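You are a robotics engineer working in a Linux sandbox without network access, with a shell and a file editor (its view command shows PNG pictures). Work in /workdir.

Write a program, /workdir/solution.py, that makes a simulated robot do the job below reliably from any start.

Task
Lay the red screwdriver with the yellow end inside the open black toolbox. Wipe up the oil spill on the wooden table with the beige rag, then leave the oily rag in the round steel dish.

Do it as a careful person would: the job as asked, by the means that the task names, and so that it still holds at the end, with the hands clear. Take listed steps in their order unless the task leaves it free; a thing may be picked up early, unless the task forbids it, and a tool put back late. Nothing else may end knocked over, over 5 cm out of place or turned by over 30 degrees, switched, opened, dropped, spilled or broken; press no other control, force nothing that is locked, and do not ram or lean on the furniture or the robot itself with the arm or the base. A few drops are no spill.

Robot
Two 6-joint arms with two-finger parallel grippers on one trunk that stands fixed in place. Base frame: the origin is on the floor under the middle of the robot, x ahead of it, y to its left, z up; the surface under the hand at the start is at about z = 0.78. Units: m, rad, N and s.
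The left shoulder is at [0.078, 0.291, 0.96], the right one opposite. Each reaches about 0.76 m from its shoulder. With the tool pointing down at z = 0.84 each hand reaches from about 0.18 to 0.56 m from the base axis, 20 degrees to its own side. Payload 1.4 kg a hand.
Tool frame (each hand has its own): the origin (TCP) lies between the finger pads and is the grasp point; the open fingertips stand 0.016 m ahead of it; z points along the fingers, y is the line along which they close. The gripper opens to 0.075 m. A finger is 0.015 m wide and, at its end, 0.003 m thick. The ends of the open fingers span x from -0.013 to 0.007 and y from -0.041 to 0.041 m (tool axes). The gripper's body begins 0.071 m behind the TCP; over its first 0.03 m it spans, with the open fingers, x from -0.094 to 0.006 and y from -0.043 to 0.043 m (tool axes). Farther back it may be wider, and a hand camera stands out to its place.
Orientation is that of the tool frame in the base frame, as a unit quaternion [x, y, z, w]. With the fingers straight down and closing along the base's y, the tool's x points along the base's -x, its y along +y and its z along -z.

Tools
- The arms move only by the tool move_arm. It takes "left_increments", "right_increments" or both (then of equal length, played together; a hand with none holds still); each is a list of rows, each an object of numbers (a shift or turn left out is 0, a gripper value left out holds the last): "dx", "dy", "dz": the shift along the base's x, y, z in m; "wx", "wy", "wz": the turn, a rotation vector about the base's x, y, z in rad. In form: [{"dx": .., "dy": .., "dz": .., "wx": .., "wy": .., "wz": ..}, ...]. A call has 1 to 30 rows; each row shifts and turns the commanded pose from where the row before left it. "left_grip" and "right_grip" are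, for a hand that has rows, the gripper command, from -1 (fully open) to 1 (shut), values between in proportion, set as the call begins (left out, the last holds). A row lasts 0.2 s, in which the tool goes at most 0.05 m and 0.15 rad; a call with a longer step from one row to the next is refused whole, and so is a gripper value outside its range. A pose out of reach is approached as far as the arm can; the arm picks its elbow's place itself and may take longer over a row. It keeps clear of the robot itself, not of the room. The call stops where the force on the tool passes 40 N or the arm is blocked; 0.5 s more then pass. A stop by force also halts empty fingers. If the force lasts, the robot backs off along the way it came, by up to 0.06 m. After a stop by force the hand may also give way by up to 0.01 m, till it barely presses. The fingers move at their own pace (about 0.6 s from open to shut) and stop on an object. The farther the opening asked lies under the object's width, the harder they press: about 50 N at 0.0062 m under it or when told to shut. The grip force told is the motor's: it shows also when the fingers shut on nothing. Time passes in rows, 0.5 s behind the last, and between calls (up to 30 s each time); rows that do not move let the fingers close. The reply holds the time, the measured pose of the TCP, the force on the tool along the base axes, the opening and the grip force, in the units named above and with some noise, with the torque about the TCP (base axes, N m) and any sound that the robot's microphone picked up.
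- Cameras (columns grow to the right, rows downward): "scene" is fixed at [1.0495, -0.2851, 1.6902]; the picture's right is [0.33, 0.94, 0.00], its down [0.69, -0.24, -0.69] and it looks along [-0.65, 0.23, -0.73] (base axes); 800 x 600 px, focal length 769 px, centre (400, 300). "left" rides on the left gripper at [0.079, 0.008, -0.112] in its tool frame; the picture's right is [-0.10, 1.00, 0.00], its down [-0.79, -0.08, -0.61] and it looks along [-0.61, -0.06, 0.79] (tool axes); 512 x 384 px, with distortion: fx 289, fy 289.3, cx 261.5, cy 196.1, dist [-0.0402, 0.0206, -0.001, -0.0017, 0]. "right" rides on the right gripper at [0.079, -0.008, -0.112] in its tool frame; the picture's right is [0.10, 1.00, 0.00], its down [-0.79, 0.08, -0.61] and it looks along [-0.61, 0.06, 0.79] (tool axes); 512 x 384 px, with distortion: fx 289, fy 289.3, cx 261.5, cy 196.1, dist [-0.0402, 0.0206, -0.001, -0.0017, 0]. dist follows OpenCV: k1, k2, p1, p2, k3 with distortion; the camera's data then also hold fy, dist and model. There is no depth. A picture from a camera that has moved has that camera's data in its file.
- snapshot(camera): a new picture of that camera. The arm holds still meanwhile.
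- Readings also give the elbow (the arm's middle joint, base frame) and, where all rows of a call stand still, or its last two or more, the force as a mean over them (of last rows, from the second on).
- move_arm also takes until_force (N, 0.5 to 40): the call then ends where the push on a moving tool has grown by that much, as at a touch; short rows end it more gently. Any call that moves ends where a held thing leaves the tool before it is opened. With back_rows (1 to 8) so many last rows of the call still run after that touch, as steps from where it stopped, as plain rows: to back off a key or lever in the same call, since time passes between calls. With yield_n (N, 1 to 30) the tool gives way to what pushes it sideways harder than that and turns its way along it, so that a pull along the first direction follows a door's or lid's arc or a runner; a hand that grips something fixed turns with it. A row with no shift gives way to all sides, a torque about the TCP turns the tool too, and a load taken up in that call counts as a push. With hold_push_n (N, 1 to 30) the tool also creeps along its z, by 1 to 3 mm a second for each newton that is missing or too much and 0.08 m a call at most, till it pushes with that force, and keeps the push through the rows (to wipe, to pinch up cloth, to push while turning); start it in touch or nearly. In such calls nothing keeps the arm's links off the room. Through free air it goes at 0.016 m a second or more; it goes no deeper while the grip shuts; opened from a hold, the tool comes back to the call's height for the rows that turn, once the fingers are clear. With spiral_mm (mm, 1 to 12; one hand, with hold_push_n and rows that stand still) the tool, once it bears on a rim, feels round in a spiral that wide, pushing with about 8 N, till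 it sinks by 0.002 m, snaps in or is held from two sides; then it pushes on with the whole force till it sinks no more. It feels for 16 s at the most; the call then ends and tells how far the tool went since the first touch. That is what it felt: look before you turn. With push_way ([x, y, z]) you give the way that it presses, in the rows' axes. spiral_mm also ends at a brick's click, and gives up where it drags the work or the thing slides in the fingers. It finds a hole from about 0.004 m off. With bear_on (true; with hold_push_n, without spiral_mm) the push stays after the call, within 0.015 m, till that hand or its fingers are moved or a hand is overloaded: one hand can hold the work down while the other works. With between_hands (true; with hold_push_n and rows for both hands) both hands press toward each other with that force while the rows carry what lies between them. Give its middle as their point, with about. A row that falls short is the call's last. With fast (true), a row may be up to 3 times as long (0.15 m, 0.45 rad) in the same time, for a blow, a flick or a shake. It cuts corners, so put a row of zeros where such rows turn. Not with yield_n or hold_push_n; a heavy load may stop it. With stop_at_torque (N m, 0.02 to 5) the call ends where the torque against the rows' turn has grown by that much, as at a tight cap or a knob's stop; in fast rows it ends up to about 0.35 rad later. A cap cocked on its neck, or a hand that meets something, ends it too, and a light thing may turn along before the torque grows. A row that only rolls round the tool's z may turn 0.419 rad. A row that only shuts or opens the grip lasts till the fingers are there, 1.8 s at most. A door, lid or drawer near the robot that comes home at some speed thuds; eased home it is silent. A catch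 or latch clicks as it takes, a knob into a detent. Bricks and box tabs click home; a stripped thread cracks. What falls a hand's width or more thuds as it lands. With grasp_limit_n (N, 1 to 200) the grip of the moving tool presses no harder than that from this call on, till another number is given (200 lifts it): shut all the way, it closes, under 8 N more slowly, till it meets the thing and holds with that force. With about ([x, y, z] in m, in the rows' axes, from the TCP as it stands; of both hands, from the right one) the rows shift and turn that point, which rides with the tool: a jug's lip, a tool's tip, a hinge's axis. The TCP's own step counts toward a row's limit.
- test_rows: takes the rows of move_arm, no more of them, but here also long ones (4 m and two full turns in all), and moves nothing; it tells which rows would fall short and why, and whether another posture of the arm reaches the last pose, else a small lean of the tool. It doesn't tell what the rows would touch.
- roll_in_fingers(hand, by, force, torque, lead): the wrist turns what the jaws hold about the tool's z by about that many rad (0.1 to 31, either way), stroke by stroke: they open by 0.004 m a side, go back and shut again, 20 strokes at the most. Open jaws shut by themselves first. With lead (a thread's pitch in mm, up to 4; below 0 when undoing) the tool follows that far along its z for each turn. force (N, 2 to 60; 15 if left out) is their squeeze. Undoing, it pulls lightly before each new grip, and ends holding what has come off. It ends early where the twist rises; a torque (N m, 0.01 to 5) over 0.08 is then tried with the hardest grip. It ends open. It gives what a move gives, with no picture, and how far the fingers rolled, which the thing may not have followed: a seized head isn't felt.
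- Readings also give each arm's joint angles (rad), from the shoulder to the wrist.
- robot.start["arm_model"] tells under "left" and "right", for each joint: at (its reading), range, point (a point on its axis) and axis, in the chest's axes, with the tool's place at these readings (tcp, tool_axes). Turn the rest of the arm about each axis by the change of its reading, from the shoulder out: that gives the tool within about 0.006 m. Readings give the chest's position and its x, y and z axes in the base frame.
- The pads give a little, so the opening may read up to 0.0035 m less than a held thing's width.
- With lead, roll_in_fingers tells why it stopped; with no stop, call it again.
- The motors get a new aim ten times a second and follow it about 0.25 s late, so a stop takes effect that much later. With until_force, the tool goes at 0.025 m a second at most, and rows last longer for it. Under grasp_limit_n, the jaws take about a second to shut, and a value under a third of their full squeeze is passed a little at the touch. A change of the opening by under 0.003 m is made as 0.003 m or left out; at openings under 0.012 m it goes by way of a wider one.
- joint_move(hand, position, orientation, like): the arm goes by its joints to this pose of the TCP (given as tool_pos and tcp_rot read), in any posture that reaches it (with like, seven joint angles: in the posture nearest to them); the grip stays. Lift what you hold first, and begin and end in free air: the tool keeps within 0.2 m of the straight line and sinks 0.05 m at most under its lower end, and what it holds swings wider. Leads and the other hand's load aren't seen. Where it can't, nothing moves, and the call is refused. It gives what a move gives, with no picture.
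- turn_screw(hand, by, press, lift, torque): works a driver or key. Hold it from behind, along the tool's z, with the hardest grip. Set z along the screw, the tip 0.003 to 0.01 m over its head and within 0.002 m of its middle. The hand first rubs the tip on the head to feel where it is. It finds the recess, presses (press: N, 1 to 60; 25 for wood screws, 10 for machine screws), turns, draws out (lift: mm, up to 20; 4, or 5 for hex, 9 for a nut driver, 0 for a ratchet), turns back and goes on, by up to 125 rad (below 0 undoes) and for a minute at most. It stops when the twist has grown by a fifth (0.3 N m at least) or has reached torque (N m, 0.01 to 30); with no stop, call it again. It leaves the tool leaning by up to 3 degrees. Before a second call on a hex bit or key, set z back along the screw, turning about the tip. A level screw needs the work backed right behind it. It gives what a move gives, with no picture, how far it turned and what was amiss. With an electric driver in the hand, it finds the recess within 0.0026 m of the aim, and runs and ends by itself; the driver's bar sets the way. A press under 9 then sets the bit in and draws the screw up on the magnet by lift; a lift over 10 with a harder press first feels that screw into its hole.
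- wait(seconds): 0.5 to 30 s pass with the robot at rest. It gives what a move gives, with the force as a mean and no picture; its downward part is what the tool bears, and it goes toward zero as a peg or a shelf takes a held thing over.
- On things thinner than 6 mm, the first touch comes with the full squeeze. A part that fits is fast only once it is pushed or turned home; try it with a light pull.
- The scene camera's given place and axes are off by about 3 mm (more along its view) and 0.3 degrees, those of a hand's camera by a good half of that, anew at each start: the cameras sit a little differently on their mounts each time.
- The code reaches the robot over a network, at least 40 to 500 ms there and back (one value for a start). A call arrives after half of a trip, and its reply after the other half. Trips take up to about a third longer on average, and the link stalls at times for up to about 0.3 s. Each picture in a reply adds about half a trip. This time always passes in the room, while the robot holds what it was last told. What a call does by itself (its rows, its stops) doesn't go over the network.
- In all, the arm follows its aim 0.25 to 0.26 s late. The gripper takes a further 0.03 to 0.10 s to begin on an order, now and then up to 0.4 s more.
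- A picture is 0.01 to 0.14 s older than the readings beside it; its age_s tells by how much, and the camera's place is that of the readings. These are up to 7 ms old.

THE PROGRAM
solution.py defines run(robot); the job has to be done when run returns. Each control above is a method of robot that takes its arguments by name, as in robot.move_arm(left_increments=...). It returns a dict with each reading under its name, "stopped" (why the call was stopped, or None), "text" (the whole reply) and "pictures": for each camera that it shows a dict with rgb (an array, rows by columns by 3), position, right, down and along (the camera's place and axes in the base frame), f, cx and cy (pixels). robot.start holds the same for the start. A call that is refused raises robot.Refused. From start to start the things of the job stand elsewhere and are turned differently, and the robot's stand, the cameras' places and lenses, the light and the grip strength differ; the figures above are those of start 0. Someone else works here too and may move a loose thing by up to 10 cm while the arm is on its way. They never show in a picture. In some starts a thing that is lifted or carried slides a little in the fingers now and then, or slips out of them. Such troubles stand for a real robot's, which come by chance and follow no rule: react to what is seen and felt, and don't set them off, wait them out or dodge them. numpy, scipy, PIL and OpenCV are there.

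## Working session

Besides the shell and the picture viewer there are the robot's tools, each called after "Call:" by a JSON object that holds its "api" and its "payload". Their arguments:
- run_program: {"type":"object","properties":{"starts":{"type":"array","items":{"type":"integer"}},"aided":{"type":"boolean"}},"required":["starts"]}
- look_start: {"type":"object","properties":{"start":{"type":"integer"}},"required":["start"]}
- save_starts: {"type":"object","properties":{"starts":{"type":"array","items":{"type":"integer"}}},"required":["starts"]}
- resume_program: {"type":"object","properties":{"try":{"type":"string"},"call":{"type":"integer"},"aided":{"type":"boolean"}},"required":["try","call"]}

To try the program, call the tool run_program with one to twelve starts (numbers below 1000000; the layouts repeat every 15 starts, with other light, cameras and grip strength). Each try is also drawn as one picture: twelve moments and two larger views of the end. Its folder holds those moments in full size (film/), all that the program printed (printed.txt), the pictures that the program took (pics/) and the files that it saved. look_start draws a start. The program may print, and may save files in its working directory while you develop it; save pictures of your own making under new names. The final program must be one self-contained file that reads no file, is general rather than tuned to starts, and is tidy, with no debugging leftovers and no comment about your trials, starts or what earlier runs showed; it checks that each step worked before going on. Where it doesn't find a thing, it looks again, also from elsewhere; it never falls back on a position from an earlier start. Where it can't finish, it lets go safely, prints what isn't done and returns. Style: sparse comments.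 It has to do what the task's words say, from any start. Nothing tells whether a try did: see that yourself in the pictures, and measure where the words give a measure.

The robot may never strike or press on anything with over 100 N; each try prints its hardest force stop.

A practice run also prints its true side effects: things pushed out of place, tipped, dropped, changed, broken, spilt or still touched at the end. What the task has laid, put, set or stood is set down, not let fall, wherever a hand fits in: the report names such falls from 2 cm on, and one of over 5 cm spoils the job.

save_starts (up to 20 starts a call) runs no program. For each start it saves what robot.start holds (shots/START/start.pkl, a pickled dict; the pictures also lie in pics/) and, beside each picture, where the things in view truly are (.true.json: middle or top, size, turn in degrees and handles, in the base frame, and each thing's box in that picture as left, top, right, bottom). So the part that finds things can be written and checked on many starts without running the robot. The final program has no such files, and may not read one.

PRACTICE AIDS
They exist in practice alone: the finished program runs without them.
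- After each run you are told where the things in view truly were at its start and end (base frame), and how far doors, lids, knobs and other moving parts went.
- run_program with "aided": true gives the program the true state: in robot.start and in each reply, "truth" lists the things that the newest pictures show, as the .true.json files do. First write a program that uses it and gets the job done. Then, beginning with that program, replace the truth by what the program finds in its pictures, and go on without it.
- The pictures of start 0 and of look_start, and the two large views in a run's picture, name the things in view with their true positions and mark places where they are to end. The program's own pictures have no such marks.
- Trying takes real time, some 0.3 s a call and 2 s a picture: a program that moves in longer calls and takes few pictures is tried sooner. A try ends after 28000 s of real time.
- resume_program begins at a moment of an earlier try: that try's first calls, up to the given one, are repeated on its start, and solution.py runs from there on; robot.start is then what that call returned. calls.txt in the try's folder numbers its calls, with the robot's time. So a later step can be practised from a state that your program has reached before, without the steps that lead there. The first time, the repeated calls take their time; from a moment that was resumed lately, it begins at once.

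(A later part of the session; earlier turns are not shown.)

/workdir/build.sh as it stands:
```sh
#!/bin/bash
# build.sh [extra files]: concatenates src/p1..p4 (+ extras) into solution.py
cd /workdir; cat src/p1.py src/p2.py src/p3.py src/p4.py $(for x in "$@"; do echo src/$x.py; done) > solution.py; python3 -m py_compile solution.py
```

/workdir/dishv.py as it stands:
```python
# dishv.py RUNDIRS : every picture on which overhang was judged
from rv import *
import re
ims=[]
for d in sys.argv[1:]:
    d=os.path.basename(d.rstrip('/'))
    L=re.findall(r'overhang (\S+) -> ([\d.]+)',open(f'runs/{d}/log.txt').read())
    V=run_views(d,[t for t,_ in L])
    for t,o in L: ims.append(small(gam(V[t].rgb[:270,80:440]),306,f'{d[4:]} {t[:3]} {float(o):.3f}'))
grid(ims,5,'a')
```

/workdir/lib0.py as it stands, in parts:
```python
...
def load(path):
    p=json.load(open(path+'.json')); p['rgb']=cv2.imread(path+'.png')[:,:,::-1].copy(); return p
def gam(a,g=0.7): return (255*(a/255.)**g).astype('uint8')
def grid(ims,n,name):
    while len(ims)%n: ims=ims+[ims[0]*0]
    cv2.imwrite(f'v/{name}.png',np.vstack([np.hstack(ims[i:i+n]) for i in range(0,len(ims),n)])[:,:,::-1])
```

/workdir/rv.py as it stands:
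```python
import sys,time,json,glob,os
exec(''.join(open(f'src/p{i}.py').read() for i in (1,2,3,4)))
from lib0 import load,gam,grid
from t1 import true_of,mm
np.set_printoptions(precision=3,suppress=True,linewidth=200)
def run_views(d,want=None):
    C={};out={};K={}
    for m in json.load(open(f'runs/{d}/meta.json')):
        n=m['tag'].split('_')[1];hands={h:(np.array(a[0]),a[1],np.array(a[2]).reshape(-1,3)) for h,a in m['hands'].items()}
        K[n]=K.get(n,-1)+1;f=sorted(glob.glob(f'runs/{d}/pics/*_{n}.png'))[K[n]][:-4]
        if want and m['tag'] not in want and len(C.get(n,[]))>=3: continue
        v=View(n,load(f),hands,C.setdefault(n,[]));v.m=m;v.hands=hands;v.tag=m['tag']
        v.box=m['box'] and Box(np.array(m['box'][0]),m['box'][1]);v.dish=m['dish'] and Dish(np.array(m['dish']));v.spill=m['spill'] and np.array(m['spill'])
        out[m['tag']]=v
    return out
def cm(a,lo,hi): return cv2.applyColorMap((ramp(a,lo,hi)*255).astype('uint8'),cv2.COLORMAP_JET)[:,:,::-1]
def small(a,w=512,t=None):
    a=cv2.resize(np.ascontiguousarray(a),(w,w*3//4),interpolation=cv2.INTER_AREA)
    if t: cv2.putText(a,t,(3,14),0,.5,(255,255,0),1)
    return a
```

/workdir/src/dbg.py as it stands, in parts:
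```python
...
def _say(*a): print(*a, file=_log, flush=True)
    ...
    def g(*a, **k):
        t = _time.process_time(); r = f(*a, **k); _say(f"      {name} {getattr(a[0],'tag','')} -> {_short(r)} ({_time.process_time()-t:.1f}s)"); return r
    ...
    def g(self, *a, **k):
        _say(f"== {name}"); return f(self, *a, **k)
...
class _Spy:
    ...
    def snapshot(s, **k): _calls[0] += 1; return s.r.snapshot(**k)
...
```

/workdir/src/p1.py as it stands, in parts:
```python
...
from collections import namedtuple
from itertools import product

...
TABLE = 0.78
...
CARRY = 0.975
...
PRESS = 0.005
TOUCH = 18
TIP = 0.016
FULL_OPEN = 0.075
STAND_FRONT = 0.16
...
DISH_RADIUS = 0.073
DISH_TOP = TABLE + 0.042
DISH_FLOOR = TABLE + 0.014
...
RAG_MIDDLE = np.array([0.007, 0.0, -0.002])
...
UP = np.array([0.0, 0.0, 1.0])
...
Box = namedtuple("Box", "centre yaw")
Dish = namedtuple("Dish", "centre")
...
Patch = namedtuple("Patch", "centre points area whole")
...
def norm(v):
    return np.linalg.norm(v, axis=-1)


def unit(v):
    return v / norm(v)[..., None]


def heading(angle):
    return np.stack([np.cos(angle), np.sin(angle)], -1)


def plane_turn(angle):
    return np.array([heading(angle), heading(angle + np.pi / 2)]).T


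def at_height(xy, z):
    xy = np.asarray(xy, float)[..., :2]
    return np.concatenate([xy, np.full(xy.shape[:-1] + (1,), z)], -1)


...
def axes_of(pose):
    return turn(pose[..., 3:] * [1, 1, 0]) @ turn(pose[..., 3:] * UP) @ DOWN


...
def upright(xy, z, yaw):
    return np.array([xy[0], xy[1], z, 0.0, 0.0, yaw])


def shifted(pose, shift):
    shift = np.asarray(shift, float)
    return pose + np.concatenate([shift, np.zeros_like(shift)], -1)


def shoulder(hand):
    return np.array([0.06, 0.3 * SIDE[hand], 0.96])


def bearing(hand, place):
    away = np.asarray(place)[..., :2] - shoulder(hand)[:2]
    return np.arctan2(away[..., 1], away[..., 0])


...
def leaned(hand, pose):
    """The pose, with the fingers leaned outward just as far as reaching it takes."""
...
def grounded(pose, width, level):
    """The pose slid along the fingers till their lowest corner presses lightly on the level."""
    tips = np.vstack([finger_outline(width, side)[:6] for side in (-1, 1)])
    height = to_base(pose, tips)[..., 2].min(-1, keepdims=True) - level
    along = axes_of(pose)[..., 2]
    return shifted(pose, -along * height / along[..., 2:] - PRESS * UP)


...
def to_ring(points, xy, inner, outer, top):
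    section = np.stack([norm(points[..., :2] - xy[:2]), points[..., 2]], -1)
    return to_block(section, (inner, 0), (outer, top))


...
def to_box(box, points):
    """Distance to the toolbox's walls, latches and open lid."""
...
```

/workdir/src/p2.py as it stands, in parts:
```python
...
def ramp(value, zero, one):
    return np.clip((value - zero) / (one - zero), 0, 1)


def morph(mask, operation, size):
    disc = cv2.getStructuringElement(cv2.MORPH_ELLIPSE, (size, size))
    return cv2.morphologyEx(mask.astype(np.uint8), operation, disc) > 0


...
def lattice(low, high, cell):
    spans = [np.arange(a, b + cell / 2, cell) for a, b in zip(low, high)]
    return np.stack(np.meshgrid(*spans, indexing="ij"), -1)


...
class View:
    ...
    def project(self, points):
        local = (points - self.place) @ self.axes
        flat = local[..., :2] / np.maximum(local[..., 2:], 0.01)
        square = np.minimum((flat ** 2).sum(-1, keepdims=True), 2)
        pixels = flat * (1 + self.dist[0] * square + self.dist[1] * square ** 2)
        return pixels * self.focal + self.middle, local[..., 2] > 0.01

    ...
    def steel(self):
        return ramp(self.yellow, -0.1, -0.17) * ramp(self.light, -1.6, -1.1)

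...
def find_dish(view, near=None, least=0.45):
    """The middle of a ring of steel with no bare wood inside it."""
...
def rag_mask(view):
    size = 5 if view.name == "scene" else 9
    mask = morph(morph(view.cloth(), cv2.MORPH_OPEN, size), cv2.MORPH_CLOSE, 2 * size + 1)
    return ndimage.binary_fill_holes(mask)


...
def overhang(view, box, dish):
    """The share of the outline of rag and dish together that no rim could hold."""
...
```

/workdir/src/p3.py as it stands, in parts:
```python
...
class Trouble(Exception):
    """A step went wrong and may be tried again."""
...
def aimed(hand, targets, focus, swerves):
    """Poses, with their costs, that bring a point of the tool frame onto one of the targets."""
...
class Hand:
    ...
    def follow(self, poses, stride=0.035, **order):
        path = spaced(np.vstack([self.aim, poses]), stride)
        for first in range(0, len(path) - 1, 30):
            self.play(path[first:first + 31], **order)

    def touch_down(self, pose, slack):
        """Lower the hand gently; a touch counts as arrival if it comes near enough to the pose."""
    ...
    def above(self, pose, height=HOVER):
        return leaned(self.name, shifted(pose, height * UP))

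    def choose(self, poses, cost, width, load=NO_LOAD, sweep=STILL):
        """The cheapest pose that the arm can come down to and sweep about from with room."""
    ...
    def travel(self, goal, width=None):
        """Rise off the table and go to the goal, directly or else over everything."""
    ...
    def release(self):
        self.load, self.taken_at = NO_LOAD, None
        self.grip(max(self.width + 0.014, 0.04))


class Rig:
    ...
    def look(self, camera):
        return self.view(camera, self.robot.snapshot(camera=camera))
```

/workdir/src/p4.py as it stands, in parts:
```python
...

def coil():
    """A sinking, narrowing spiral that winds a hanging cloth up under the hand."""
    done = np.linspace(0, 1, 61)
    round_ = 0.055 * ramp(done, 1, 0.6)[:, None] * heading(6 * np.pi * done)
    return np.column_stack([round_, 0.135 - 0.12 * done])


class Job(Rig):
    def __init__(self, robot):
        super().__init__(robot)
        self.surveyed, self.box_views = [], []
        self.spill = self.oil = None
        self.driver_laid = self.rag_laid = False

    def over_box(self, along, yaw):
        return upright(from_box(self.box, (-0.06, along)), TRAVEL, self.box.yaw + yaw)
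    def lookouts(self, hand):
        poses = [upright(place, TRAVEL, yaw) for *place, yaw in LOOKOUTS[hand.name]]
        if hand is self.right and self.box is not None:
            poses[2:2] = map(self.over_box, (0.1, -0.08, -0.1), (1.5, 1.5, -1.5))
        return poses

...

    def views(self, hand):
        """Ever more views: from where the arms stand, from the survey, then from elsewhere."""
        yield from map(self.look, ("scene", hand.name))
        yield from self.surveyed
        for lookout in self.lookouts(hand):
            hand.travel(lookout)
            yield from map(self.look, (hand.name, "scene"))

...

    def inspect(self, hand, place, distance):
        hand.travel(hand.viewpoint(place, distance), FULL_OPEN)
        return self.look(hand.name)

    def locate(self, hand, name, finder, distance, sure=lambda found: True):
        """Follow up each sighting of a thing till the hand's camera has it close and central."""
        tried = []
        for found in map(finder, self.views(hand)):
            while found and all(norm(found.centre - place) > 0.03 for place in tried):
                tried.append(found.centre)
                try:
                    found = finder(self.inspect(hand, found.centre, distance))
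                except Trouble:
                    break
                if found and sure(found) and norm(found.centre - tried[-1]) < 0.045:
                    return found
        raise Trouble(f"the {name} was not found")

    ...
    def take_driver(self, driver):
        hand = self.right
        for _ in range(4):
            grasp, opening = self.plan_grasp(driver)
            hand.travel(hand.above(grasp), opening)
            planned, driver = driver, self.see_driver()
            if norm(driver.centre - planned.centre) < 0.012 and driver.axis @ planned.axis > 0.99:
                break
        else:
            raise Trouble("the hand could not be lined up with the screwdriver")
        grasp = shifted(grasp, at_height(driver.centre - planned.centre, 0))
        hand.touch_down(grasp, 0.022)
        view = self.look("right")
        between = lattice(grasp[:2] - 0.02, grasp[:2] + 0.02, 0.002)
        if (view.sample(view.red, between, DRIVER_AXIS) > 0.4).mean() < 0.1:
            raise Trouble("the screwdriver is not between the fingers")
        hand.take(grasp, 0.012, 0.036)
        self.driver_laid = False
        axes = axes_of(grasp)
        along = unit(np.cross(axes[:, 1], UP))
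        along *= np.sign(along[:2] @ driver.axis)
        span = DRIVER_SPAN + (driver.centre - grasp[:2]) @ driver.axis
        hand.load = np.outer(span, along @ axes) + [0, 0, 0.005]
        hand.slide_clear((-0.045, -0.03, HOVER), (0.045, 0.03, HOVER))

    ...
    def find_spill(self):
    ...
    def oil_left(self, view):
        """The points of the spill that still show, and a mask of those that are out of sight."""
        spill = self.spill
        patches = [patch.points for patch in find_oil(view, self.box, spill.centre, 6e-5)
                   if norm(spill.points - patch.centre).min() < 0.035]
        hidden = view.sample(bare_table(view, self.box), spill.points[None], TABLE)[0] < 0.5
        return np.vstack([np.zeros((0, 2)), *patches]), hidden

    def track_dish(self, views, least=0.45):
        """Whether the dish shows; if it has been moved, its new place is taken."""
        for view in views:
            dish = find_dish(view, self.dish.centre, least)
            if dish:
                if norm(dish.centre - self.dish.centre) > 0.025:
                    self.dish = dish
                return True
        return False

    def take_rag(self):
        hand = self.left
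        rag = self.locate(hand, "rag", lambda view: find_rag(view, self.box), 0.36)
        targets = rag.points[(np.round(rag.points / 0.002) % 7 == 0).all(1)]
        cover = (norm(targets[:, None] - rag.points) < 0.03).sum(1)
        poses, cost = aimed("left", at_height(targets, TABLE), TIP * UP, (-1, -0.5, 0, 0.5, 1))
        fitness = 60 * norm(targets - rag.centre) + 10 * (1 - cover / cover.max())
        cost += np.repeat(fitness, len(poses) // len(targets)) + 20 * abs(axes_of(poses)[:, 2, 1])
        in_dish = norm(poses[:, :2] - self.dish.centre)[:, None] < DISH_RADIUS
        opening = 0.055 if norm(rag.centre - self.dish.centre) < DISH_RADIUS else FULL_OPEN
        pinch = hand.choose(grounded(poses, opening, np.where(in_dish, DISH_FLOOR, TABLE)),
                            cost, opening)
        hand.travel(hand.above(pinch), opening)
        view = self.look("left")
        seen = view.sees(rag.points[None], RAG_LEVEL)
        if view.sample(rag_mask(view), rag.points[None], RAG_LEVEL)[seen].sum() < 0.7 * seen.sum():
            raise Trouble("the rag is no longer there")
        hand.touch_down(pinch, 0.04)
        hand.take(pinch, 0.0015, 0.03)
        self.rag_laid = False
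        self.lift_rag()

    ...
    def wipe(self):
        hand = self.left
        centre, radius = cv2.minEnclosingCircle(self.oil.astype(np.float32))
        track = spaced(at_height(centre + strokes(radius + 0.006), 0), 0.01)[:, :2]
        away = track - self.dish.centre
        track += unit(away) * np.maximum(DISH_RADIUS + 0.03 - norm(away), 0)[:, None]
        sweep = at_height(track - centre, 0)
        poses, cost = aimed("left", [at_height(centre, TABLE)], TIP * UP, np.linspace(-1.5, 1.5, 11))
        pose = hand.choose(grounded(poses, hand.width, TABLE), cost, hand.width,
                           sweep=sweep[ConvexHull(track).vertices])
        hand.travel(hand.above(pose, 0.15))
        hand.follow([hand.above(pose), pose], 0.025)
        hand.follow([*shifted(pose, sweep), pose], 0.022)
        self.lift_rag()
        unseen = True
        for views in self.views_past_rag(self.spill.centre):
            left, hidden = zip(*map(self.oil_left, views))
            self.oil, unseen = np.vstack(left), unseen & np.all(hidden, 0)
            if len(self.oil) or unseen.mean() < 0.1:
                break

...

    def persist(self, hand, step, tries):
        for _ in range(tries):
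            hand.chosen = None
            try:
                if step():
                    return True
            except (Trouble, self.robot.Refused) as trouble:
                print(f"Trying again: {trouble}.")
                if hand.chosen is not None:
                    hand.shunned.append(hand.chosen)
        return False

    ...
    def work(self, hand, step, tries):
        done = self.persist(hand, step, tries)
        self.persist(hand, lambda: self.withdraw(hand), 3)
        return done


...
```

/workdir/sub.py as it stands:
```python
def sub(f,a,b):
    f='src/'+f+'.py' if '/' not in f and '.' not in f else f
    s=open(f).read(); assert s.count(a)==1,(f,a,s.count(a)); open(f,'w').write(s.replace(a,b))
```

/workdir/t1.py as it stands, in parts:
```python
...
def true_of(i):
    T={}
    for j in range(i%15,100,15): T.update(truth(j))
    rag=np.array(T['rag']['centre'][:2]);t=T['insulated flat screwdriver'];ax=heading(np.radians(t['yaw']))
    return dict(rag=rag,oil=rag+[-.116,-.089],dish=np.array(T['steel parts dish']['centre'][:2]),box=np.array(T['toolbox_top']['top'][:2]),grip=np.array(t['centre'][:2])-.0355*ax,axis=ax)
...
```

```bash
cd /workdir && python3 - <<'E'
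from sub import sub
s=open('src/p4.py').read()
def between(a,b): 
    s=open('src/p4.py').read(); return s[s.index(a):s.index(b)]
sub('p4',between('def coil():','class Job'),'''def coil():
    """A sinking spiral that winds a hanging cloth up under the hand and ends in its middle."""
    height = np.linspace(0.27, 0.015, 141)
    radius = 0.055 * ramp(height, 0.015, 0.06)
    return np.column_stack([radius[:, None] * heading(2 * np.pi * height / 0.036), height])


''')
sub('p4',between('    def views(self, hand):','    def inspect('),'''    def tour(self, hand):
        for lookout in self.lookouts(hand):
            hand.travel(lookout)
            yield from map(self.look, (hand.name, "scene"))

    def views_past_rag(self, place):
        """Views of a place while the left hand holds the rag up beside it."""
        out, base = bearing("left", place), shoulder("left")[:2]
        spots = place + np.array([[0, 0.18], [0, -0.18], [-0.04, 0.23]]) @ plane_turn(out).T
        spots = base + unit(spots - base) * np.minimum(norm(spots - base), 0.48)[:, None]
        for spot in sorted(spots, key=lambda spot: spot[1] > 0.45):
            if to_box(self.box, at_height(spot, DISH_TOP)) > 0.1 and spot[0] > STAND_FRONT + 0.05:
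                self.left.travel(upright(spot, CARRY, out))
                yield self.look("left")

''')
sub('p4','''        for found in map(finder, self.views(hand)):
''','''        views = chain(map(self.look, ("scene", hand.name)), self.surveyed, self.tour(hand))
        for found in map(finder, views):
''')
sub('p1','import product','import chain, product')
sub('p4',between('    def track_dish(','    def take_rag('),'''    def track_dish(self, view, least=0.45):
        """Whether the dish shows; if it has been moved, its new place is taken."""
        dish = find_dish(view, self.dish.centre, least)
        if dish and norm(dish.centre - self.dish.centre) > 0.025:
            self.dish = dish
        return bool(dish)

    def refind_dish(self):
        views = chain(self.views_past_rag(self.dish.centre), self.tour(self.left))
        if not any(map(self.track_dish, views)):
            raise Trouble("the dish was not found")

    def watch_dish(self):
        """Have the hand look again if the scene camera sees the dish elsewhere."""
        dish = self.dish
        seen = find_dish(self.look("scene"), dish.centre)
        if seen and norm(seen.centre - dish.centre) > 0.03:
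            back = self.left.aim
            self.refind_dish()
            if self.dish is not dish:
                raise Trouble("the dish has been moved")
            self.left.travel(self.left.above(self.left.aim, back[2] - CARRY))
            self.left.travel(back)

''')
sub('p4',between('        targets = rag.points[(np.round','        hand.travel(hand.above(pinch), opening)'),'''        targets = rag.points[(np.round(rag.points / 0.002) % 5 == 0).all(1)]
        cover = (norm(targets[:, None] - rag.points) < 0.03).sum(1)
        to_rim = to_ring(at_height(targets, TABLE), self.dish.centre, 0.06, DISH_RADIUS, DISH_TOP)
        merit = 10 * cover / cover.max() - 60 * norm(targets - rag.centre) + 40 * ramp(to_rim, 0, 0.05)
        best = np.argsort(-merit)[:60]
        poses, cost = aimed("left", at_height(targets[best], TABLE), TIP * UP, np.linspace(-1.5, 1.5, 7))
        cost += 20 * abs(axes_of(poses)[:, 2, 1]) - np.repeat(merit[best], len(poses) // len(best))
        in_dish = norm(poses[:, :2] - self.dish.centre)[:, None] < DISH_RADIUS
        opening = 0.055 if in_dish[0] else FULL_OPEN
        jaws = at_height(lattice((-0.012, -0.024), (0.012, 0.024), 0.012), 0).reshape(-1, 3)
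        pinch = hand.choose(grounded(poses, opening, np.where(in_dish, DISH_FLOOR, TABLE)),
                            cost, opening, jaws)
''')
sub('p4','''        hand.travel(hand.above(pose, 0.15))
''','''        hand.travel(hand.above(pose, 0.18))
        self.watch_dish()
''')
sub('p4',between('        for views in self.views_past_rag(self.spill.centre):','    def persist('),'''        for view in self.views_past_rag(self.spill.centre):
            self.oil, hidden = self.oil_left(view)
            unseen = unseen & hidden
            if len(self.oil) or unseen.mean() < 0.2:
                break

    def lay_rag(self):
        hand, spiral = self.left, coil()
        self.refind_dish()
        poses, cost = aimed("left", [at_height(self.dish.centre, DISH_TOP)], RAG_MIDDLE,
                            np.linspace(-1.8, 1.8, 13))
        pose = hand.choose(poses, cost, hand.width, sweep=spiral[-60::3])
        hand.travel(hand.above(hand.aim, pose[2] + spiral[0, 2] - hand.aim[2]))
        hand.travel(shifted(pose, spiral[0]))
        self.watch_dish()
        hand.follow([*leaned("left", shifted(pose, spiral)), pose], 0.03)
        hand.release()
        self.rag_laid = True
        hand.follow(hand.above(pose, 0.09), 0.025)

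    def clean_up(self):
        hand = self.left
        if self.spill is None:
            self.dish = self.locate(hand, "dish", find_dish, 0.27)
            self.spill = self.find_spill()
            self.oil = self.spill.points
        if not hand.holding:
            self.take_rag()
        for _ in range(3):
            if len(self.oil):
                self.wipe()
        self.lay_rag()
        self.oil = self.oil_left(self.inspect(hand, self.spill.centre, 0.27))[0]
        view = self.inspect(hand, self.dish.centre, 0.32)
        self.rag_laid = overhang(view, self.box, self.dish) < 0.06
        if not self.rag_laid:
            self.track_dish(view, 0.2)
        return self.rag_laid and not len(self.oil)

''')
sub('p4','''        hand.touch_down(grasp, 0.022)
''','''        hand.touch_down(grasp, 0.022)
        hand.follow(hand.above(hand.aim, max(hand.pose[2] - hand.aim[2], 0)))
''')
sub('p1','TOUCH = 18','TOUCH = 26')
E
cat > src/xr.py <<'E'


def run(robot):
    robot = _Spy(robot); job = Job(robot)
    T = {t['name']: t for t in robot.snapshot(camera='scene')['truth']}
    box = np.array(T['toolbox']['centre'][:2]) + [.004, 0]
    job.box = Box(box, 0.0); job.dish = Dish(np.array(T['steel parts dish']['centre'][:2]))
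    c = box + [0.091 - 0.116, 0.5835 - 0.089]; g = lattice(c - .05, c + .05, .002).reshape(-1, 2); g = g[norm(g - c) < .042]
    job.spill = Patch(c, g, .005, True); job.oil = np.zeros((0, 2))
    if job.left.width < .02: job.left.taken_at = job.left.aim; job.left.least = .0009
    try: print(job.work(job.left, job.clean_up, 2))
    except Exception: _say(_tb.format_exc()); raise
E
./build.sh dbg xr; python3 -c "
import json,glob
print([ (t['name'],list(t)) for t in json.load(open(glob.glob('shots/22/pics/*scene*.true.json')[0])) if t['name']=='toolbox'])" 2>&1 | tail -1; for s in 17 18; do grep -n -A1 "== lay_rag" runs/015_start$s/log.txt | cut -c1-60; done
```

```text
TypeError: string indices must be integers, not 'str'
72:== lay_rag
73-54 t97.0 l n4 to [ 0.428  0.272  0.975  0.     0.    -0.5
71:== lay_rag
72-53 t97.3 l n5 to [ 0.372  0.328  0.975  0.     0.    -0.5
```

Call:
{"api": "resume_program", "payload": {"try": "015_start22", "call": 57, "aided": true}}

```text
start 22: the program crashed; ended at 96 s after 1 calls; force stops 0; side effects: rag is still touched; picture: runs/016_start22/film.png
truly, at the start (base frame, m): insulated flat screwdriver middle [0.22, -0.158, 0.792], turned 146.0 degrees; toolbox top [0.48, -0.29, 0.784], turned -180.0 degrees; rag middle [0.571, 0.293, 0.793], its own corners [[0.547, 0.232, 0.781], [0.448, 0.335, 0.794], [0.546, 0.315, 0.805], [0.705, 0.224, 0.781]], 27% lying open; parts dish top [0.234, 0.189, 0.794], turned 118.0 degrees; steel parts dish middle [0.234, 0.189, 0.801], turned 118.0 degrees; chair-end toolbox latch middle [0.33, -0.495, 0.873], turned to 165.0 degrees (shut 0.0, open 165.0); large adjustable wrench middle [0.468, -0.33, 0.794], turned -94.0 degrees; toolbox middle [0.476,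 -0.29, 0.855], turned -180.0 degrees; front-end toolbox latch middle [0.33, -0.085, 0.873], turned to 165.0 degrees (shut 0.0, open 165.0); large adjustable wrench jaw middle [0.429, -0.474, 0.796], slid to 0.032 (shut 0.0, open 0.044); large adjustable wrench worm middle [0.451, -0.446, 0.796], turned to 1858.1 degrees (shut 0.0, open 2555.0); large ratchet lever middle [0.453, -0.169, 0.803], turned to 25.0 degrees (shut -25.0, open 25.0); small adjustable wrench middle [0.402, -0.1, 0.79], turned 90.0 degrees; medium adjustable wrench middle [0.551, -0.345, 0.792], turned -93.0 degrees; large ratchet middle [0.44, -0.084, 0.798], turned -90.0 degrees; medium adjustable wrench jaw middle [0.526, -0.462, 0.794], slid to 0.0208 (shut 0.0, open 0.035)
truly, at the end (base frame, m): insulated flat screwdriver middle [0.405, -0.29, 0.796], turned 95.0 degrees; toolbox top [0.48, -0.29, 0.784], turned 180.0 degrees; rag middle [0.489, 0.358, 0.86], its own corners [[0.437, 0.327, 0.789], [0.529, 0.39, 0.785], [0.51, 0.364, 0.781], [0.518, 0.337, 0.854]], 12% lying open; parts dish top [0.234, 0.189, 0.794], turned 118.0 degrees; chair-end toolbox latch middle [0.33, -0.495, 0.873], turned to 165.0 degrees (shut 0.0, open 165.0); front-end toolbox latch middle [0.33, -0.085, 0.873], turned to 165.0 degrees (shut 0.0, open 165.0); toolbox middle [0.476, -0.29, 0.855], turned 180.0 degrees; large adjustable wrench middle [0.468, -0.33, 0.794], turned -94.0 degrees; large ratchet lever middle [0.453, -0.169, 0.803], turned to 25.0 degrees (shut -25.0, open 25.0); large adjustable wrench worm middle [0.451, -0.446, 0.796], turned to 1858.1 degrees (shut 0.0, open 2555.0); large adjustable wrench jaw middle [0.429, -0.474, 0.796], slid to 0.032 (shut 0.0, open 0.044); small adjustable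 wrench middle [0.402, -0.1, 0.79], turned 90.0 degrees; large ratchet middle [0.44, -0.084, 0.798], turned -90.0 degrees; medium adjustable wrench middle [0.551, -0.345, 0.792], turned -93.0 degrees; medium adjustable wrench worm middle [0.538, -0.438, 0.793], turned to 1509.7 degrees (shut 0.0, open 2555.0); medium adjustable wrench jaw middle [0.526, -0.462, 0.794], slid to 0.0208 (shut 0.0, open 0.035)
truly, parts that move: chair-end toolbox latch turns from 0 (shut) to 165 (open) degrees: 165 at the start, 165 to 165 on the way, 165 at the end; front-end toolbox latch turns from 0 (shut) to 165 (open) degrees: 165 at the start, 165 to 165 on the way, 165 at the end; large adjustable wrench jaw slides from 0 (shut) to 44 (open) mm: 32 at the start, 32 to 32 on the way, 32 at the end; large adjustable wrench worm turns from 0 (shut) to 2555 (open) degrees: 1858.1 at the start, 1858.1 to 1858.1 on the way, 1858.1 at the end; large ratchet lever turns from -25 (shut) to 25 (open) degrees: 25 at the start, 25 to 25 on the way, 25 at the end; medium adjustable wrench jaw slides from 0 (shut) to 35 (open) mm: 20.8 at the start, 20.8 to 20.8 on the way, 20.8 at the end; medium adjustable wrench worm turns from 0 (shut) to 2555 (open) degrees: 1509.7 at the start, 1509.7 to 1509.7 on the way, 1509.7 at the end; toolbox lid turns from 0 (shut) to 112 (open) degrees: 112 at the start, 112 to 112 on the way, 112 at the end
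Traceback (most recent call last):
  File "solution.py", line 1156, in run
    job.box = Box(box, 0.0); job.dish = Dish(np.array(T['steel parts dish']['centre'][:2]))
                                                      ~^^^^^^^^^^^^^^^^^^^^
KeyError: 'steel parts dish'
```

Call:
{"api": "resume_program", "payload": {"try": "015_start23", "call": 63, "aided": true}}

```text
start 23: the program crashed; ended at 97 s after 1 calls; force stops 0; side effects: rag is still touched; picture: runs/017_start23/film.png
truly, at the start (base frame, m): insulated flat screwdriver middle [0.29, -0.219, 0.792], turned -82.0 degrees; toolbox top [0.53, -0.39, 0.784], turned -180.0 degrees; rag middle [0.621, 0.194, 0.793], its own corners [[0.597, 0.132, 0.781], [0.498, 0.235, 0.794], [0.596, 0.215, 0.805], [0.755, 0.125, 0.781]], 27% lying open; parts dish top [0.263, 0.077, 0.794], turned 92.0 degrees; front-end toolbox latch middle [0.38, -0.185, 0.873], turned to 165.0 degrees (shut 0.0, open 165.0); steel parts dish middle [0.263, 0.077, 0.801], turned 92.0 degrees; small adjustable wrench middle [0.452, -0.199, 0.79], turned 90.0 degrees; small adjustable wrench worm middle [0.457, -0.137, 0.79], turned to 1161.3 degrees (shut 0.0, open 2555.0); small adjustable wrench jaw middle [0.461, -0.119, 0.791], slid to 0.0107 (shut 0.0, open 0.023); large ratchet middle [0.49, -0.184, 0.798], turned -90.0 degrees; large ratchet lever middle [0.503, -0.269, 0.803], turned to 25.0 degrees (shut -25.0, open 25.0); short extension bar middle [0.53, -0.165, 0.792], turned -90.0 degrees; teal flat screwdriver middle [0.556, -0.214, 0.792], turned -97.0 degrees; brown cross-head screwdriver middle [0.59, -0.215, 0.796], turned -90.0 degrees; toolbox middle [0.526, -0.39, 0.855],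 turned -180.0 degrees; small ratchet middle [0.624, -0.193, 0.795], turned -90.0 degrees
truly, at the end (base frame, m): insulated flat screwdriver middle [0.464, -0.398, 0.796], turned -85.0 degrees; toolbox top [0.53, -0.39, 0.784], turned -180.0 degrees; rag middle [0.581, 0.284, 0.847], its own corners [[0.608, 0.246, 0.782], [0.5, 0.307, 0.796], [0.54, 0.323, 0.801], [0.542, 0.236, 0.82]], 13% lying open; parts dish top [0.263, 0.077, 0.794], turned 92.0 degrees; front-end toolbox latch middle [0.38, -0.185, 0.873], turned to 165.0 degrees (shut 0.0, open 165.0); small adjustable wrench middle [0.452, -0.199, 0.79], turned 90.0 degrees; large ratchet lever middle [0.503, -0.269, 0.803], turned to 25.0 degrees (shut -25.0, open 25.0); toolbox middle [0.526, -0.39, 0.855], turned -180.0 degrees; small adjustable wrench worm middle [0.457, -0.137, 0.79], turned to 1161.3 degrees (shut 0.0, open 2555.0); large ratchet middle [0.49, -0.184, 0.798], turned -90.0 degrees; small adjustable wrench jaw middle [0.461, -0.119, 0.791], slid to 0.0107 (shut 0.0, open 0.023); large adjustable wrench middle [0.519, -0.429, 0.794], turned -94.0 degrees; short extension bar middle [0.53, -0.165, 0.792], turned -90.0 degrees; nut middle [0.71, 0.56, 0.784], turned 90.0 degrees; teal flat screwdriver middle [0.556, -0.214, 0.792], turned -97.0 degrees; washer middle [0.645, 0.605, 0.781], turned 90.0 degrees
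truly, parts that move: front-end toolbox latch turns from 0 (shut) to 165 (open) degrees: 165 at the start, 165 to 165 on the way, 165 at the end; small adjustable wrench worm turns from 0 (shut) to 2555 (open) degrees: 1161.3 at the start, 1161.3 to 1161.3 on the way, 1161.3 at the end; small adjustable wrench jaw slides from 0 (shut) to 23 (open) mm: 10.7 at the start, 10.7 to 10.7 on the way, 10.7 at the end; large ratchet lever turns from -25 (shut) to 25 (open) degrees: 25 at the start, 25 to 25 on the way, 25 at the end; toolbox lid turns from 0 (shut) to 112 (open) degrees: 112 at the start, 112 to 112 on the way, 112 at the end
Traceback (most recent call last):
  File "solution.py", line 1156, in run
    job.box = Box(box, 0.0); job.dish = Dish(np.array(T['steel parts dish']['centre'][:2]))
                                                      ~^^^^^^^^^^^^^^^^^^^^
KeyError: 'steel parts dish'
```

Call:
{"api": "resume_program", "payload": {"try": "015_start18", "call": 52, "aided": true}}

```text
start 18: the program ran to its end; ended at 129 s after 16 calls; force stops 0; side effects: none; picture: runs/018_start18/film.png
truly, at the start (base frame, m): insulated flat screwdriver middle [0.304, -0.152, 0.792], turned -102.0 degrees; toolbox top [0.53, -0.29, 0.784], turned -180.0 degrees; rag middle [0.621, 0.293, 0.793], its own corners [[0.597, 0.232, 0.781], [0.498, 0.335, 0.794], [0.596, 0.315, 0.805], [0.755, 0.224, 0.781]], 27% lying open; parts dish top [0.282, 0.18, 0.794], turned 66.0 degrees; front-end toolbox latch middle [0.38, -0.085, 0.873], turned to 165.0 degrees (shut 0.0, open 165.0); steel parts dish middle [0.282, 0.18, 0.801], turned 66.0 degrees; small adjustable wrench middle [0.452, -0.1, 0.79], turned 90.0 degrees; large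 ratchet middle [0.49, -0.084, 0.798], turned -90.0 degrees; short extension bar middle [0.53, -0.065, 0.792], turned -90.0 degrees; teal flat screwdriver middle [0.555, -0.114, 0.792], turned -97.0 degrees; toolbox middle [0.526, -0.29, 0.855], turned -180.0 degrees; brown cross-head screwdriver middle [0.59, -0.115, 0.796], turned -90.0 degrees; small ratchet middle [0.624, -0.093, 0.795], turned -90.0 degrees; large adjustable wrench middle [0.518, -0.33, 0.794], turned -94.0 degrees
truly, at the end (base frame, m): insulated flat screwdriver middle [0.465, -0.299, 0.796], turned -82.0 degrees; toolbox top [0.53, -0.29, 0.784], turned -180.0 degrees; rag middle [0.275, 0.191, 0.819], its own corners [[0.24, 0.168, 0.795], [0.324, 0.138, 0.795], [0.308, 0.202, 0.841], [0.297, 0.183, 0.796]], 11% lying open; parts dish top [0.282, 0.18, 0.794], turned 66.0 degrees; steel parts dish middle [0.282, 0.18, 0.801], turned 66.0 degrees; chair-end toolbox latch middle [0.38, -0.495, 0.873], turned to 165.0 degrees (shut 0.0, open 165.0); front-end toolbox latch middle [0.38, -0.085, 0.873], turned to 165.0 degrees (shut 0.0, open 165.0); toolbox middle [0.526, -0.29, 0.855], turned -180.0 degrees; large adjustable wrench middle [0.518, -0.33, 0.794], turned -94.0 degrees; large adjustable wrench jaw middle [0.479, -0.474, 0.796], slid to 0.032 (shut 0.0, open 0.044); large adjustable wrench worm middle [0.501, -0.446, 0.796], turned to 1858.1 degrees (shut 0.0, open 2555.0); small adjustable wrench middle [0.452, -0.1, 0.79], turned 90.0 degrees; large ratchet middle [0.49, -0.084, 0.798], turned -90.0 degrees; medium adjustable wrench middle [0.601, -0.345, 0.792], turned -93.0 degrees; medium adjustable wrench jaw middle [0.576, -0.462, 0.794], slid to 0.0208 (shut 0.0, open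 0.035); medium adjustable wrench worm middle [0.588, -0.438, 0.793], turned to 1509.7 degrees (shut 0.0, open 2555.0)
truly, parts that move: front-end toolbox latch turns from 0 (shut) to 165 (open) degrees: 165 at the start, 165 to 165 on the way, 165 at the end; large adjustable wrench jaw slides from 0 (shut) to 44 (open) mm: 32 at the start, 32 to 32 on the way, 32 at the end; large adjustable wrench worm turns from 0 (shut) to 2555 (open) degrees: 1858.1 at the start, 1858.1 to 1858.1 on the way, 1858.1 at the end; medium adjustable wrench jaw slides from 0 (shut) to 35 (open) mm: 20.8 at the start, 20.8 to 20.8 on the way, 20.8 at the end; medium adjustable wrench worm turns from 0 (shut) to 2555 (open) degrees: 1509.7 at the start, 1509.7 to 1509.7 on the way, 1509.7 at the end; toolbox lid turns from 0 (shut) to 112 (open) degrees: 112 at the start, 112 to 112 on the way, 112 at the end; chair-end toolbox latch turns from 0 (shut) to 165 (open) degrees: 165 at the start, 165 to 165 on the way, 165 at the end
True
```

```bash
cd /workdir; python3 - <<'E'
from sub import sub
sub('xr','''    box = np.array(T['toolbox']['centre'][:2]) + [.004, 0]
    job.box = Box(box, 0.0); job.dish = Dish(np.array(T['steel parts dish']['centre'][:2]))
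''','''    K = [((.492, .38), (.48, -.29), (.238, .198)), ((.54, .288), (.53, -.39), (.254, .088))]
    _, box, dish = map(np.array, min(K, key=lambda k: norm(job.left.pose[:2] - k[0])))
    job.box = Box(box, 0.0); job.dish = Dish(dish)
''')
E
grep -m3 "find_dish.*left" runs/015_start23/log.txt; ./build.sh dbg xr
```

```text
      find_dish 031_left -> Dish(centre=array([0.242, 0.084])) (0.1s)
      find_dish 033_left -> Dish(centre=array([0.268, 0.098])) (0.1s)
      find_dish 065_left -> Dish(centre=array([0.25 , 0.088])) (0.0s)
```

Call:
{"api": "resume_program", "payload": {"try": "015_start22", "call": 57, "aided": true}}

```text
start 22: the program ran to its end; ended at 127 s after 16 calls; force stops 0; side effects: none; picture: runs/019_start22/film.png
truly, at the start (base frame, m): insulated flat screwdriver middle [0.22, -0.158, 0.792], turned 146.0 degrees; toolbox top [0.48, -0.29, 0.784], turned -180.0 degrees; rag middle [0.571, 0.293, 0.793], its own corners [[0.547, 0.232, 0.781], [0.448, 0.335, 0.794], [0.546, 0.315, 0.805], [0.705, 0.224, 0.781]], 27% lying open; parts dish top [0.234, 0.189, 0.794], turned 118.0 degrees; steel parts dish middle [0.234, 0.189, 0.801], turned 118.0 degrees; chair-end toolbox latch middle [0.33, -0.495, 0.873], turned to 165.0 degrees (shut 0.0, open 165.0); large adjustable wrench middle [0.468, -0.33, 0.794], turned -94.0 degrees; toolbox middle [0.476, -0.29, 0.855], turned -180.0 degrees; front-end toolbox latch middle [0.33, -0.085, 0.873], turned to 165.0 degrees (shut 0.0, open 165.0); large adjustable wrench jaw middle [0.429, -0.474, 0.796], slid to 0.032 (shut 0.0, open 0.044); large adjustable wrench worm middle [0.451, -0.446, 0.796], turned to 1858.1 degrees (shut 0.0, open 2555.0); large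 ratchet lever middle [0.453, -0.169, 0.803], turned to 25.0 degrees (shut -25.0, open 25.0); small adjustable wrench middle [0.402, -0.1, 0.79], turned 90.0 degrees; medium adjustable wrench middle [0.551, -0.345, 0.792], turned -93.0 degrees; large ratchet middle [0.44, -0.084, 0.798], turned -90.0 degrees; medium adjustable wrench jaw middle [0.526, -0.462, 0.794], slid to 0.0208 (shut 0.0, open 0.035)
truly, at the end (base frame, m): insulated flat screwdriver middle [0.405, -0.29, 0.796], turned 95.0 degrees; toolbox top [0.48, -0.29, 0.784], turned 180.0 degrees; rag middle [0.25, 0.211, 0.816], its own corners [[0.215, 0.214, 0.798], [0.326, 0.268, 0.791], [0.252, 0.185, 0.795], [0.256, 0.176, 0.807]], 13% lying open; parts dish top [0.234, 0.189, 0.794], turned 118.0 degrees; chair-end toolbox latch middle [0.33, -0.495, 0.873], turned to 165.0 degrees (shut 0.0, open 165.0); steel parts dish middle [0.234, 0.189, 0.801], turned 118.0 degrees; front-end toolbox latch middle [0.33, -0.085, 0.873], turned to 165.0 degrees (shut 0.0, open 165.0); toolbox middle [0.476, -0.29, 0.855], turned 180.0 degrees; large adjustable wrench middle [0.468, -0.33, 0.794], turned -94.0 degrees; large ratchet lever middle [0.453, -0.169, 0.803], turned to 25.0 degrees (shut -25.0, open 25.0); large adjustable wrench worm middle [0.451, -0.446, 0.796], turned to 1858.1 degrees (shut 0.0, open 2555.0); large adjustable wrench jaw middle [0.429, -0.474, 0.796], slid to 0.032 (shut 0.0, open 0.044); small adjustable wrench middle [0.402, -0.1, 0.79], turned 90.0 degrees; large ratchet middle [0.44, -0.084, 0.798], turned -90.0 degrees; medium adjustable wrench middle [0.551, -0.345, 0.792], turned -93.0 degrees; medium adjustable wrench worm middle [0.538, -0.438, 0.793], turned to 1509.7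 degrees (shut 0.0, open 2555.0)
truly, parts that move: chair-end toolbox latch turns from 0 (shut) to 165 (open) degrees: 165 at the start, 165 to 165 on the way, 165 at the end; front-end toolbox latch turns from 0 (shut) to 165 (open) degrees: 165 at the start, 165 to 165 on the way, 165 at the end; large adjustable wrench jaw slides from 0 (shut) to 44 (open) mm: 32 at the start, 32 to 32 on the way, 32 at the end; large adjustable wrench worm turns from 0 (shut) to 2555 (open) degrees: 1858.1 at the start, 1858.1 to 1858.1 on the way, 1858.1 at the end; large ratchet lever turns from -25 (shut) to 25 (open) degrees: 25 at the start, 25 to 25 on the way, 25 at the end; medium adjustable wrench jaw slides from 0 (shut) to 35 (open) mm: 20.8 at the start, 20.8 to 20.8 on the way, 20.8 at the end; medium adjustable wrench worm turns from 0 (shut) to 2555 (open) degrees: 1509.7 at the start, 1509.7 to 1509.7 on the way, 1509.7 at the end; small adjustable wrench jaw slides from 0 (shut) to 23 (open) mm: 10.7 at the start, 10.7 to 10.7 on the way, 10.7 at the end
True
```

Call:
{"api": "resume_program", "payload": {"try": "015_start23", "call": 63, "aided": true}}

```text
start 23: the program ran to its end; ended at 129 s after 16 calls; force stops 0; side effects: none; picture: runs/020_start23/film.png
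truly, at the start (base frame, m): insulated flat screwdriver middle [0.29, -0.219, 0.792], turned -82.0 degrees; toolbox top [0.53, -0.39, 0.784], turned -180.0 degrees; rag middle [0.621, 0.194, 0.793], its own corners [[0.597, 0.132, 0.781], [0.498, 0.235, 0.794], [0.596, 0.215, 0.805], [0.755, 0.125, 0.781]], 27% lying open; parts dish top [0.263, 0.077, 0.794], turned 92.0 degrees; front-end toolbox latch middle [0.38, -0.185, 0.873], turned to 165.0 degrees (shut 0.0, open 165.0); steel parts dish middle [0.263, 0.077, 0.801], turned 92.0 degrees; small adjustable wrench middle [0.452, -0.199, 0.79], turned 90.0 degrees; small adjustable wrench worm middle [0.457, -0.137, 0.79], turned to 1161.3 degrees (shut 0.0, open 2555.0); small adjustable wrench jaw middle [0.461, -0.119, 0.791], slid to 0.0107 (shut 0.0, open 0.023); large ratchet middle [0.49, -0.184, 0.798], turned -90.0 degrees; large ratchet lever middle [0.503, -0.269, 0.803], turned to 25.0 degrees (shut -25.0, open 25.0); short extension bar middle [0.53, -0.165, 0.792], turned -90.0 degrees; teal flat screwdriver middle [0.556, -0.214, 0.792], turned -97.0 degrees; brown cross-head screwdriver middle [0.59, -0.215, 0.796], turned -90.0 degrees; toolbox middle [0.526, -0.39, 0.855], turned -180.0 degrees; small ratchet middle [0.624, -0.193, 0.795], turned -90.0 degrees
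truly, at the end (base frame, m): insulated flat screwdriver middle [0.464, -0.398, 0.796], turned -85.0 degrees; toolbox top [0.53, -0.39, 0.784], turned -180.0 degrees; rag middle [0.251, 0.069, 0.814], its own corners [[0.23, 0.065, 0.798], [0.299, 0.06, 0.795], [0.248, 0.077, 0.798], [0.209, 0.05, 0.797]], 10% lying open; parts dish top [0.263, 0.077, 0.794], turned 92.0 degrees; front-end toolbox latch middle [0.38, -0.185, 0.873], turned to 165.0 degrees (shut 0.0, open 165.0); small adjustable wrench middle [0.452, -0.199, 0.79], turned 90.0 degrees; large ratchet lever middle [0.503, -0.269, 0.803], turned to 25.0 degrees (shut -25.0, open 25.0); toolbox middle [0.526, -0.39, 0.855], turned -180.0 degrees; small adjustable wrench worm middle [0.457, -0.137, 0.79], turned to 1161.3 degrees (shut 0.0, open 2555.0); large ratchet middle [0.49, -0.184, 0.798], turned -90.0 degrees; steel parts dish middle [0.263, 0.077, 0.801], turned 92.0 degrees; small adjustable wrench jaw middle [0.461, -0.119, 0.791], slid to 0.0107 (shut 0.0, open 0.023); large adjustable wrench middle [0.519, -0.429, 0.794], turned -94.0 degrees; short extension bar middle [0.53, -0.165, 0.792], turned -90.0 degrees; teal flat screwdriver middle [0.556, -0.214, 0.792], turned -97.0 degrees; brown cross-head screwdriver middle [0.59, -0.215, 0.796], turned -90.0 degrees
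truly, parts that move: front-end toolbox latch turns from 0 (shut) to 165 (open) degrees: 165 at the start, 165 to 165 on the way, 165 at the end; small adjustable wrench worm turns from 0 (shut) to 2555 (open) degrees: 1161.3 at the start, 1161.3 to 1161.3 on the way, 1161.3 at the end; small adjustable wrench jaw slides from 0 (shut) to 23 (open) mm: 10.7 at the start, 10.7 to 10.7 on the way, 10.7 at the end; large ratchet lever turns from -25 (shut) to 25 (open) degrees: 25 at the start, 25 to 25 on the way, 25 at the end; chair-end toolbox latch turns from 0 (shut) to 165 (open) degrees: 165 at the start, 165 to 165 on the way, 165 at the end
True
```

```bash
cd /workdir; python3 dishv.py runs/018_* runs/019_* runs/020_*; cut -c1-170 runs/020_start23/log.txt
```

```text
== clean_up
== lay_rag
2 t98.5 l n6 to [ 0.387  0.21   0.975  0.     0.    -0.83 ] err [ 4.  3. -4.] F [4.6, -1.7, 1.3] w 0.0022 gap 0.171  
      truth insulated flat screwdriver [0.464, -0.398, 0.796] -85.0 0 
      truth rag [0.432, 0.214, 0.841] None None [[0.347, 0.221, 0.807], [0.42, 0.114, 0.824], [0.531, 0.266, 0.802], [0.46, 0.315, 0.809]]
      truth steel parts dish [0.263, 0.077, 0.801] 92.0 0 
      find_dish 003_left -> Dish(centre=array([0.252, 0.09 ])) (0.0s)
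4 t100.3 l n4 to [ 0.387  0.21   1.09  -0.085 -0.308 -0.83 ] err [ -0.  -0. -11.] F [-2.2, 1.2, -5.1] w 0.0022 gap 0.171  
5 t102.3 l n7 to [ 0.204  0.083  1.09  -0.265 -0.179 -0.83 ] err [-1.  1. -7.] F [2.9, -3.0, 4.4] w 0.0022 gap 0.177  
      truth rag [0.214, 0.05, 0.945] None None [[0.143, 0.062, 0.929], [0.249, -0.031, 0.954], [0.276, -0.017, 0.941], [0.239, 0.12, 0.879]]
      find_dish 006_scene -> None (0.0s)
7 t109.2 l n30 to [ 0.306  0.055  0.997 -0.029 -0.028 -0.83 ] err [-2.  4. -3.] F [-1.2, 1.6, -0.8] w 0.0022 gap 0.134  
8 t115.8 l n30 to [ 0.232  0.131  0.904 -0.015 -0.014 -0.83 ] err [ 0.  1. -4.] F [1.2, -3.0, -0.9] w 0.0022 gap 0.057  
9 t119.7 l n16 to [ 0.259  0.083  0.82  -0.015 -0.014 -0.83 ] err [ 6. -7.  8.] F [-2.6, -0.5, 9.0] w 0.0022 gap 0.023  
10 t121.2 l n4 to [ 0.259  0.083  0.82  -0.015 -0.014 -0.83 ] err [ 7. -6.  5.] F [-0.3, 0.7, 5.9] w 0.0397 gap 0.021  
11 t122.7 l n4 to [ 0.259  0.083  0.91  -0.015 -0.014 -0.83 ] err [-1.  3. -9.] F [-2.1, 2.3, -3.2] w 0.0403 gap 0.021  
12 t124.7 l n7 to [ 0.476  0.117  0.923 -0.04  -0.092 -0.414] err [-1. -1.  0.] F [-13.3, 5.6, -3.7] w 0.075 gap 0.068  
      truth rag [0.251, 0.069, 0.814] None None [[0.214, 0.01, 0.824], [0.302, 0.025, 0.811], [0.314, 0.101, 0.813], [0.243, 0.135, 0.802]]
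      find_oil 013_left -> [] (0.1s)
14 t127.2 l n8 to [ 0.225  0.119  0.971 -0.015 -0.014 -0.83 ] err [ 4. -1. -2.] F [1.6, -1.4, 0.8] w 0.075 gap 0.100  
      overhang 015_left -> 0.05442622950819672 (0.1s)
== withdraw
16 t129.4 l n7 to [ 0.27  0.33  1.    0.    0.   -0.4 ] err [-0.  3. -4.] F [-5.2, -0.7, -4.5] w 0.075 gap 0.101  
```

View /workdir/v/a.png

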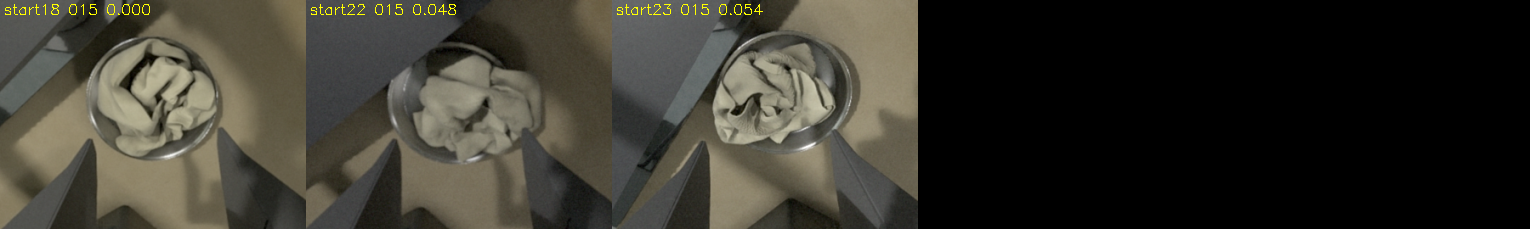

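```bash
cd /workdir && sed -n '/== clean_up/,/== take_rag/p' runs/015_start23/log.txt | head -9 | cut -c1-160; cat > a.py <<'E'
from rv import *
ims=[]
def circ(im,v,c,col):
    for q in v.project(at_height(c+DISH_RADIUS*heading(np.arange(40)*.157),DISH_TOP))[0]: cv2.circle(im,tuple(q.astype(int).tolist()),1,col,-1)
for d,tags in (('015_start23',['030_scene','031_left','033_left']),('019_start22',['015_left']),('020_start23',['015_left']),('015_start17',['063_left'])):
    V=run_views(d,tags)
    for t in tags:
        v=V[t];im=gam(v.rgb).copy()
        f=find_dish(v,None if d=='015_start23' else v.dish.centre,-1);circ(im,v,f.centre,(255,0,0));circ(im,v,true_of(int(d[9:])%15)['dish'],(0,255,0))
        if d!='015_start23':
            for b,c in((rag_mask(v),(255,255,0)),(v.steel()>.5,(0,255,255))): im[b^morph(b,cv2.MORPH_ERODE,2)]=c
        ims.append(small(im,512,d+t))
grid(ims,3,'a')
E
python3 a.py
```

```text
== clean_up
== locate
      find_dish 030_scene -> None (0.1s)
      find_dish 031_left -> Dish(centre=array([0.242, 0.084])) (0.1s)
32 t46.0 l n7 to [ 0.228  0.101  0.925 -0.015 -0.013 -0.871] err [-4.  3. -1.] F [-2.9, 5.4, -2.2] w 0.075 gap 0.067  
      find_dish 033_left -> Dish(centre=array([0.268, 0.098])) (0.1s)
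      find_oil 000_scene -> [Patch([0.499 0.126] 32.9 False)] (0.2s)
      find_oil 003_scene -> [Patch([0.499 0.125] 32.9 False)] (0.1s)
      find_oil 008_scene -> [Patch([0.499 0.125] 32.5 False)] (0.1s)
```

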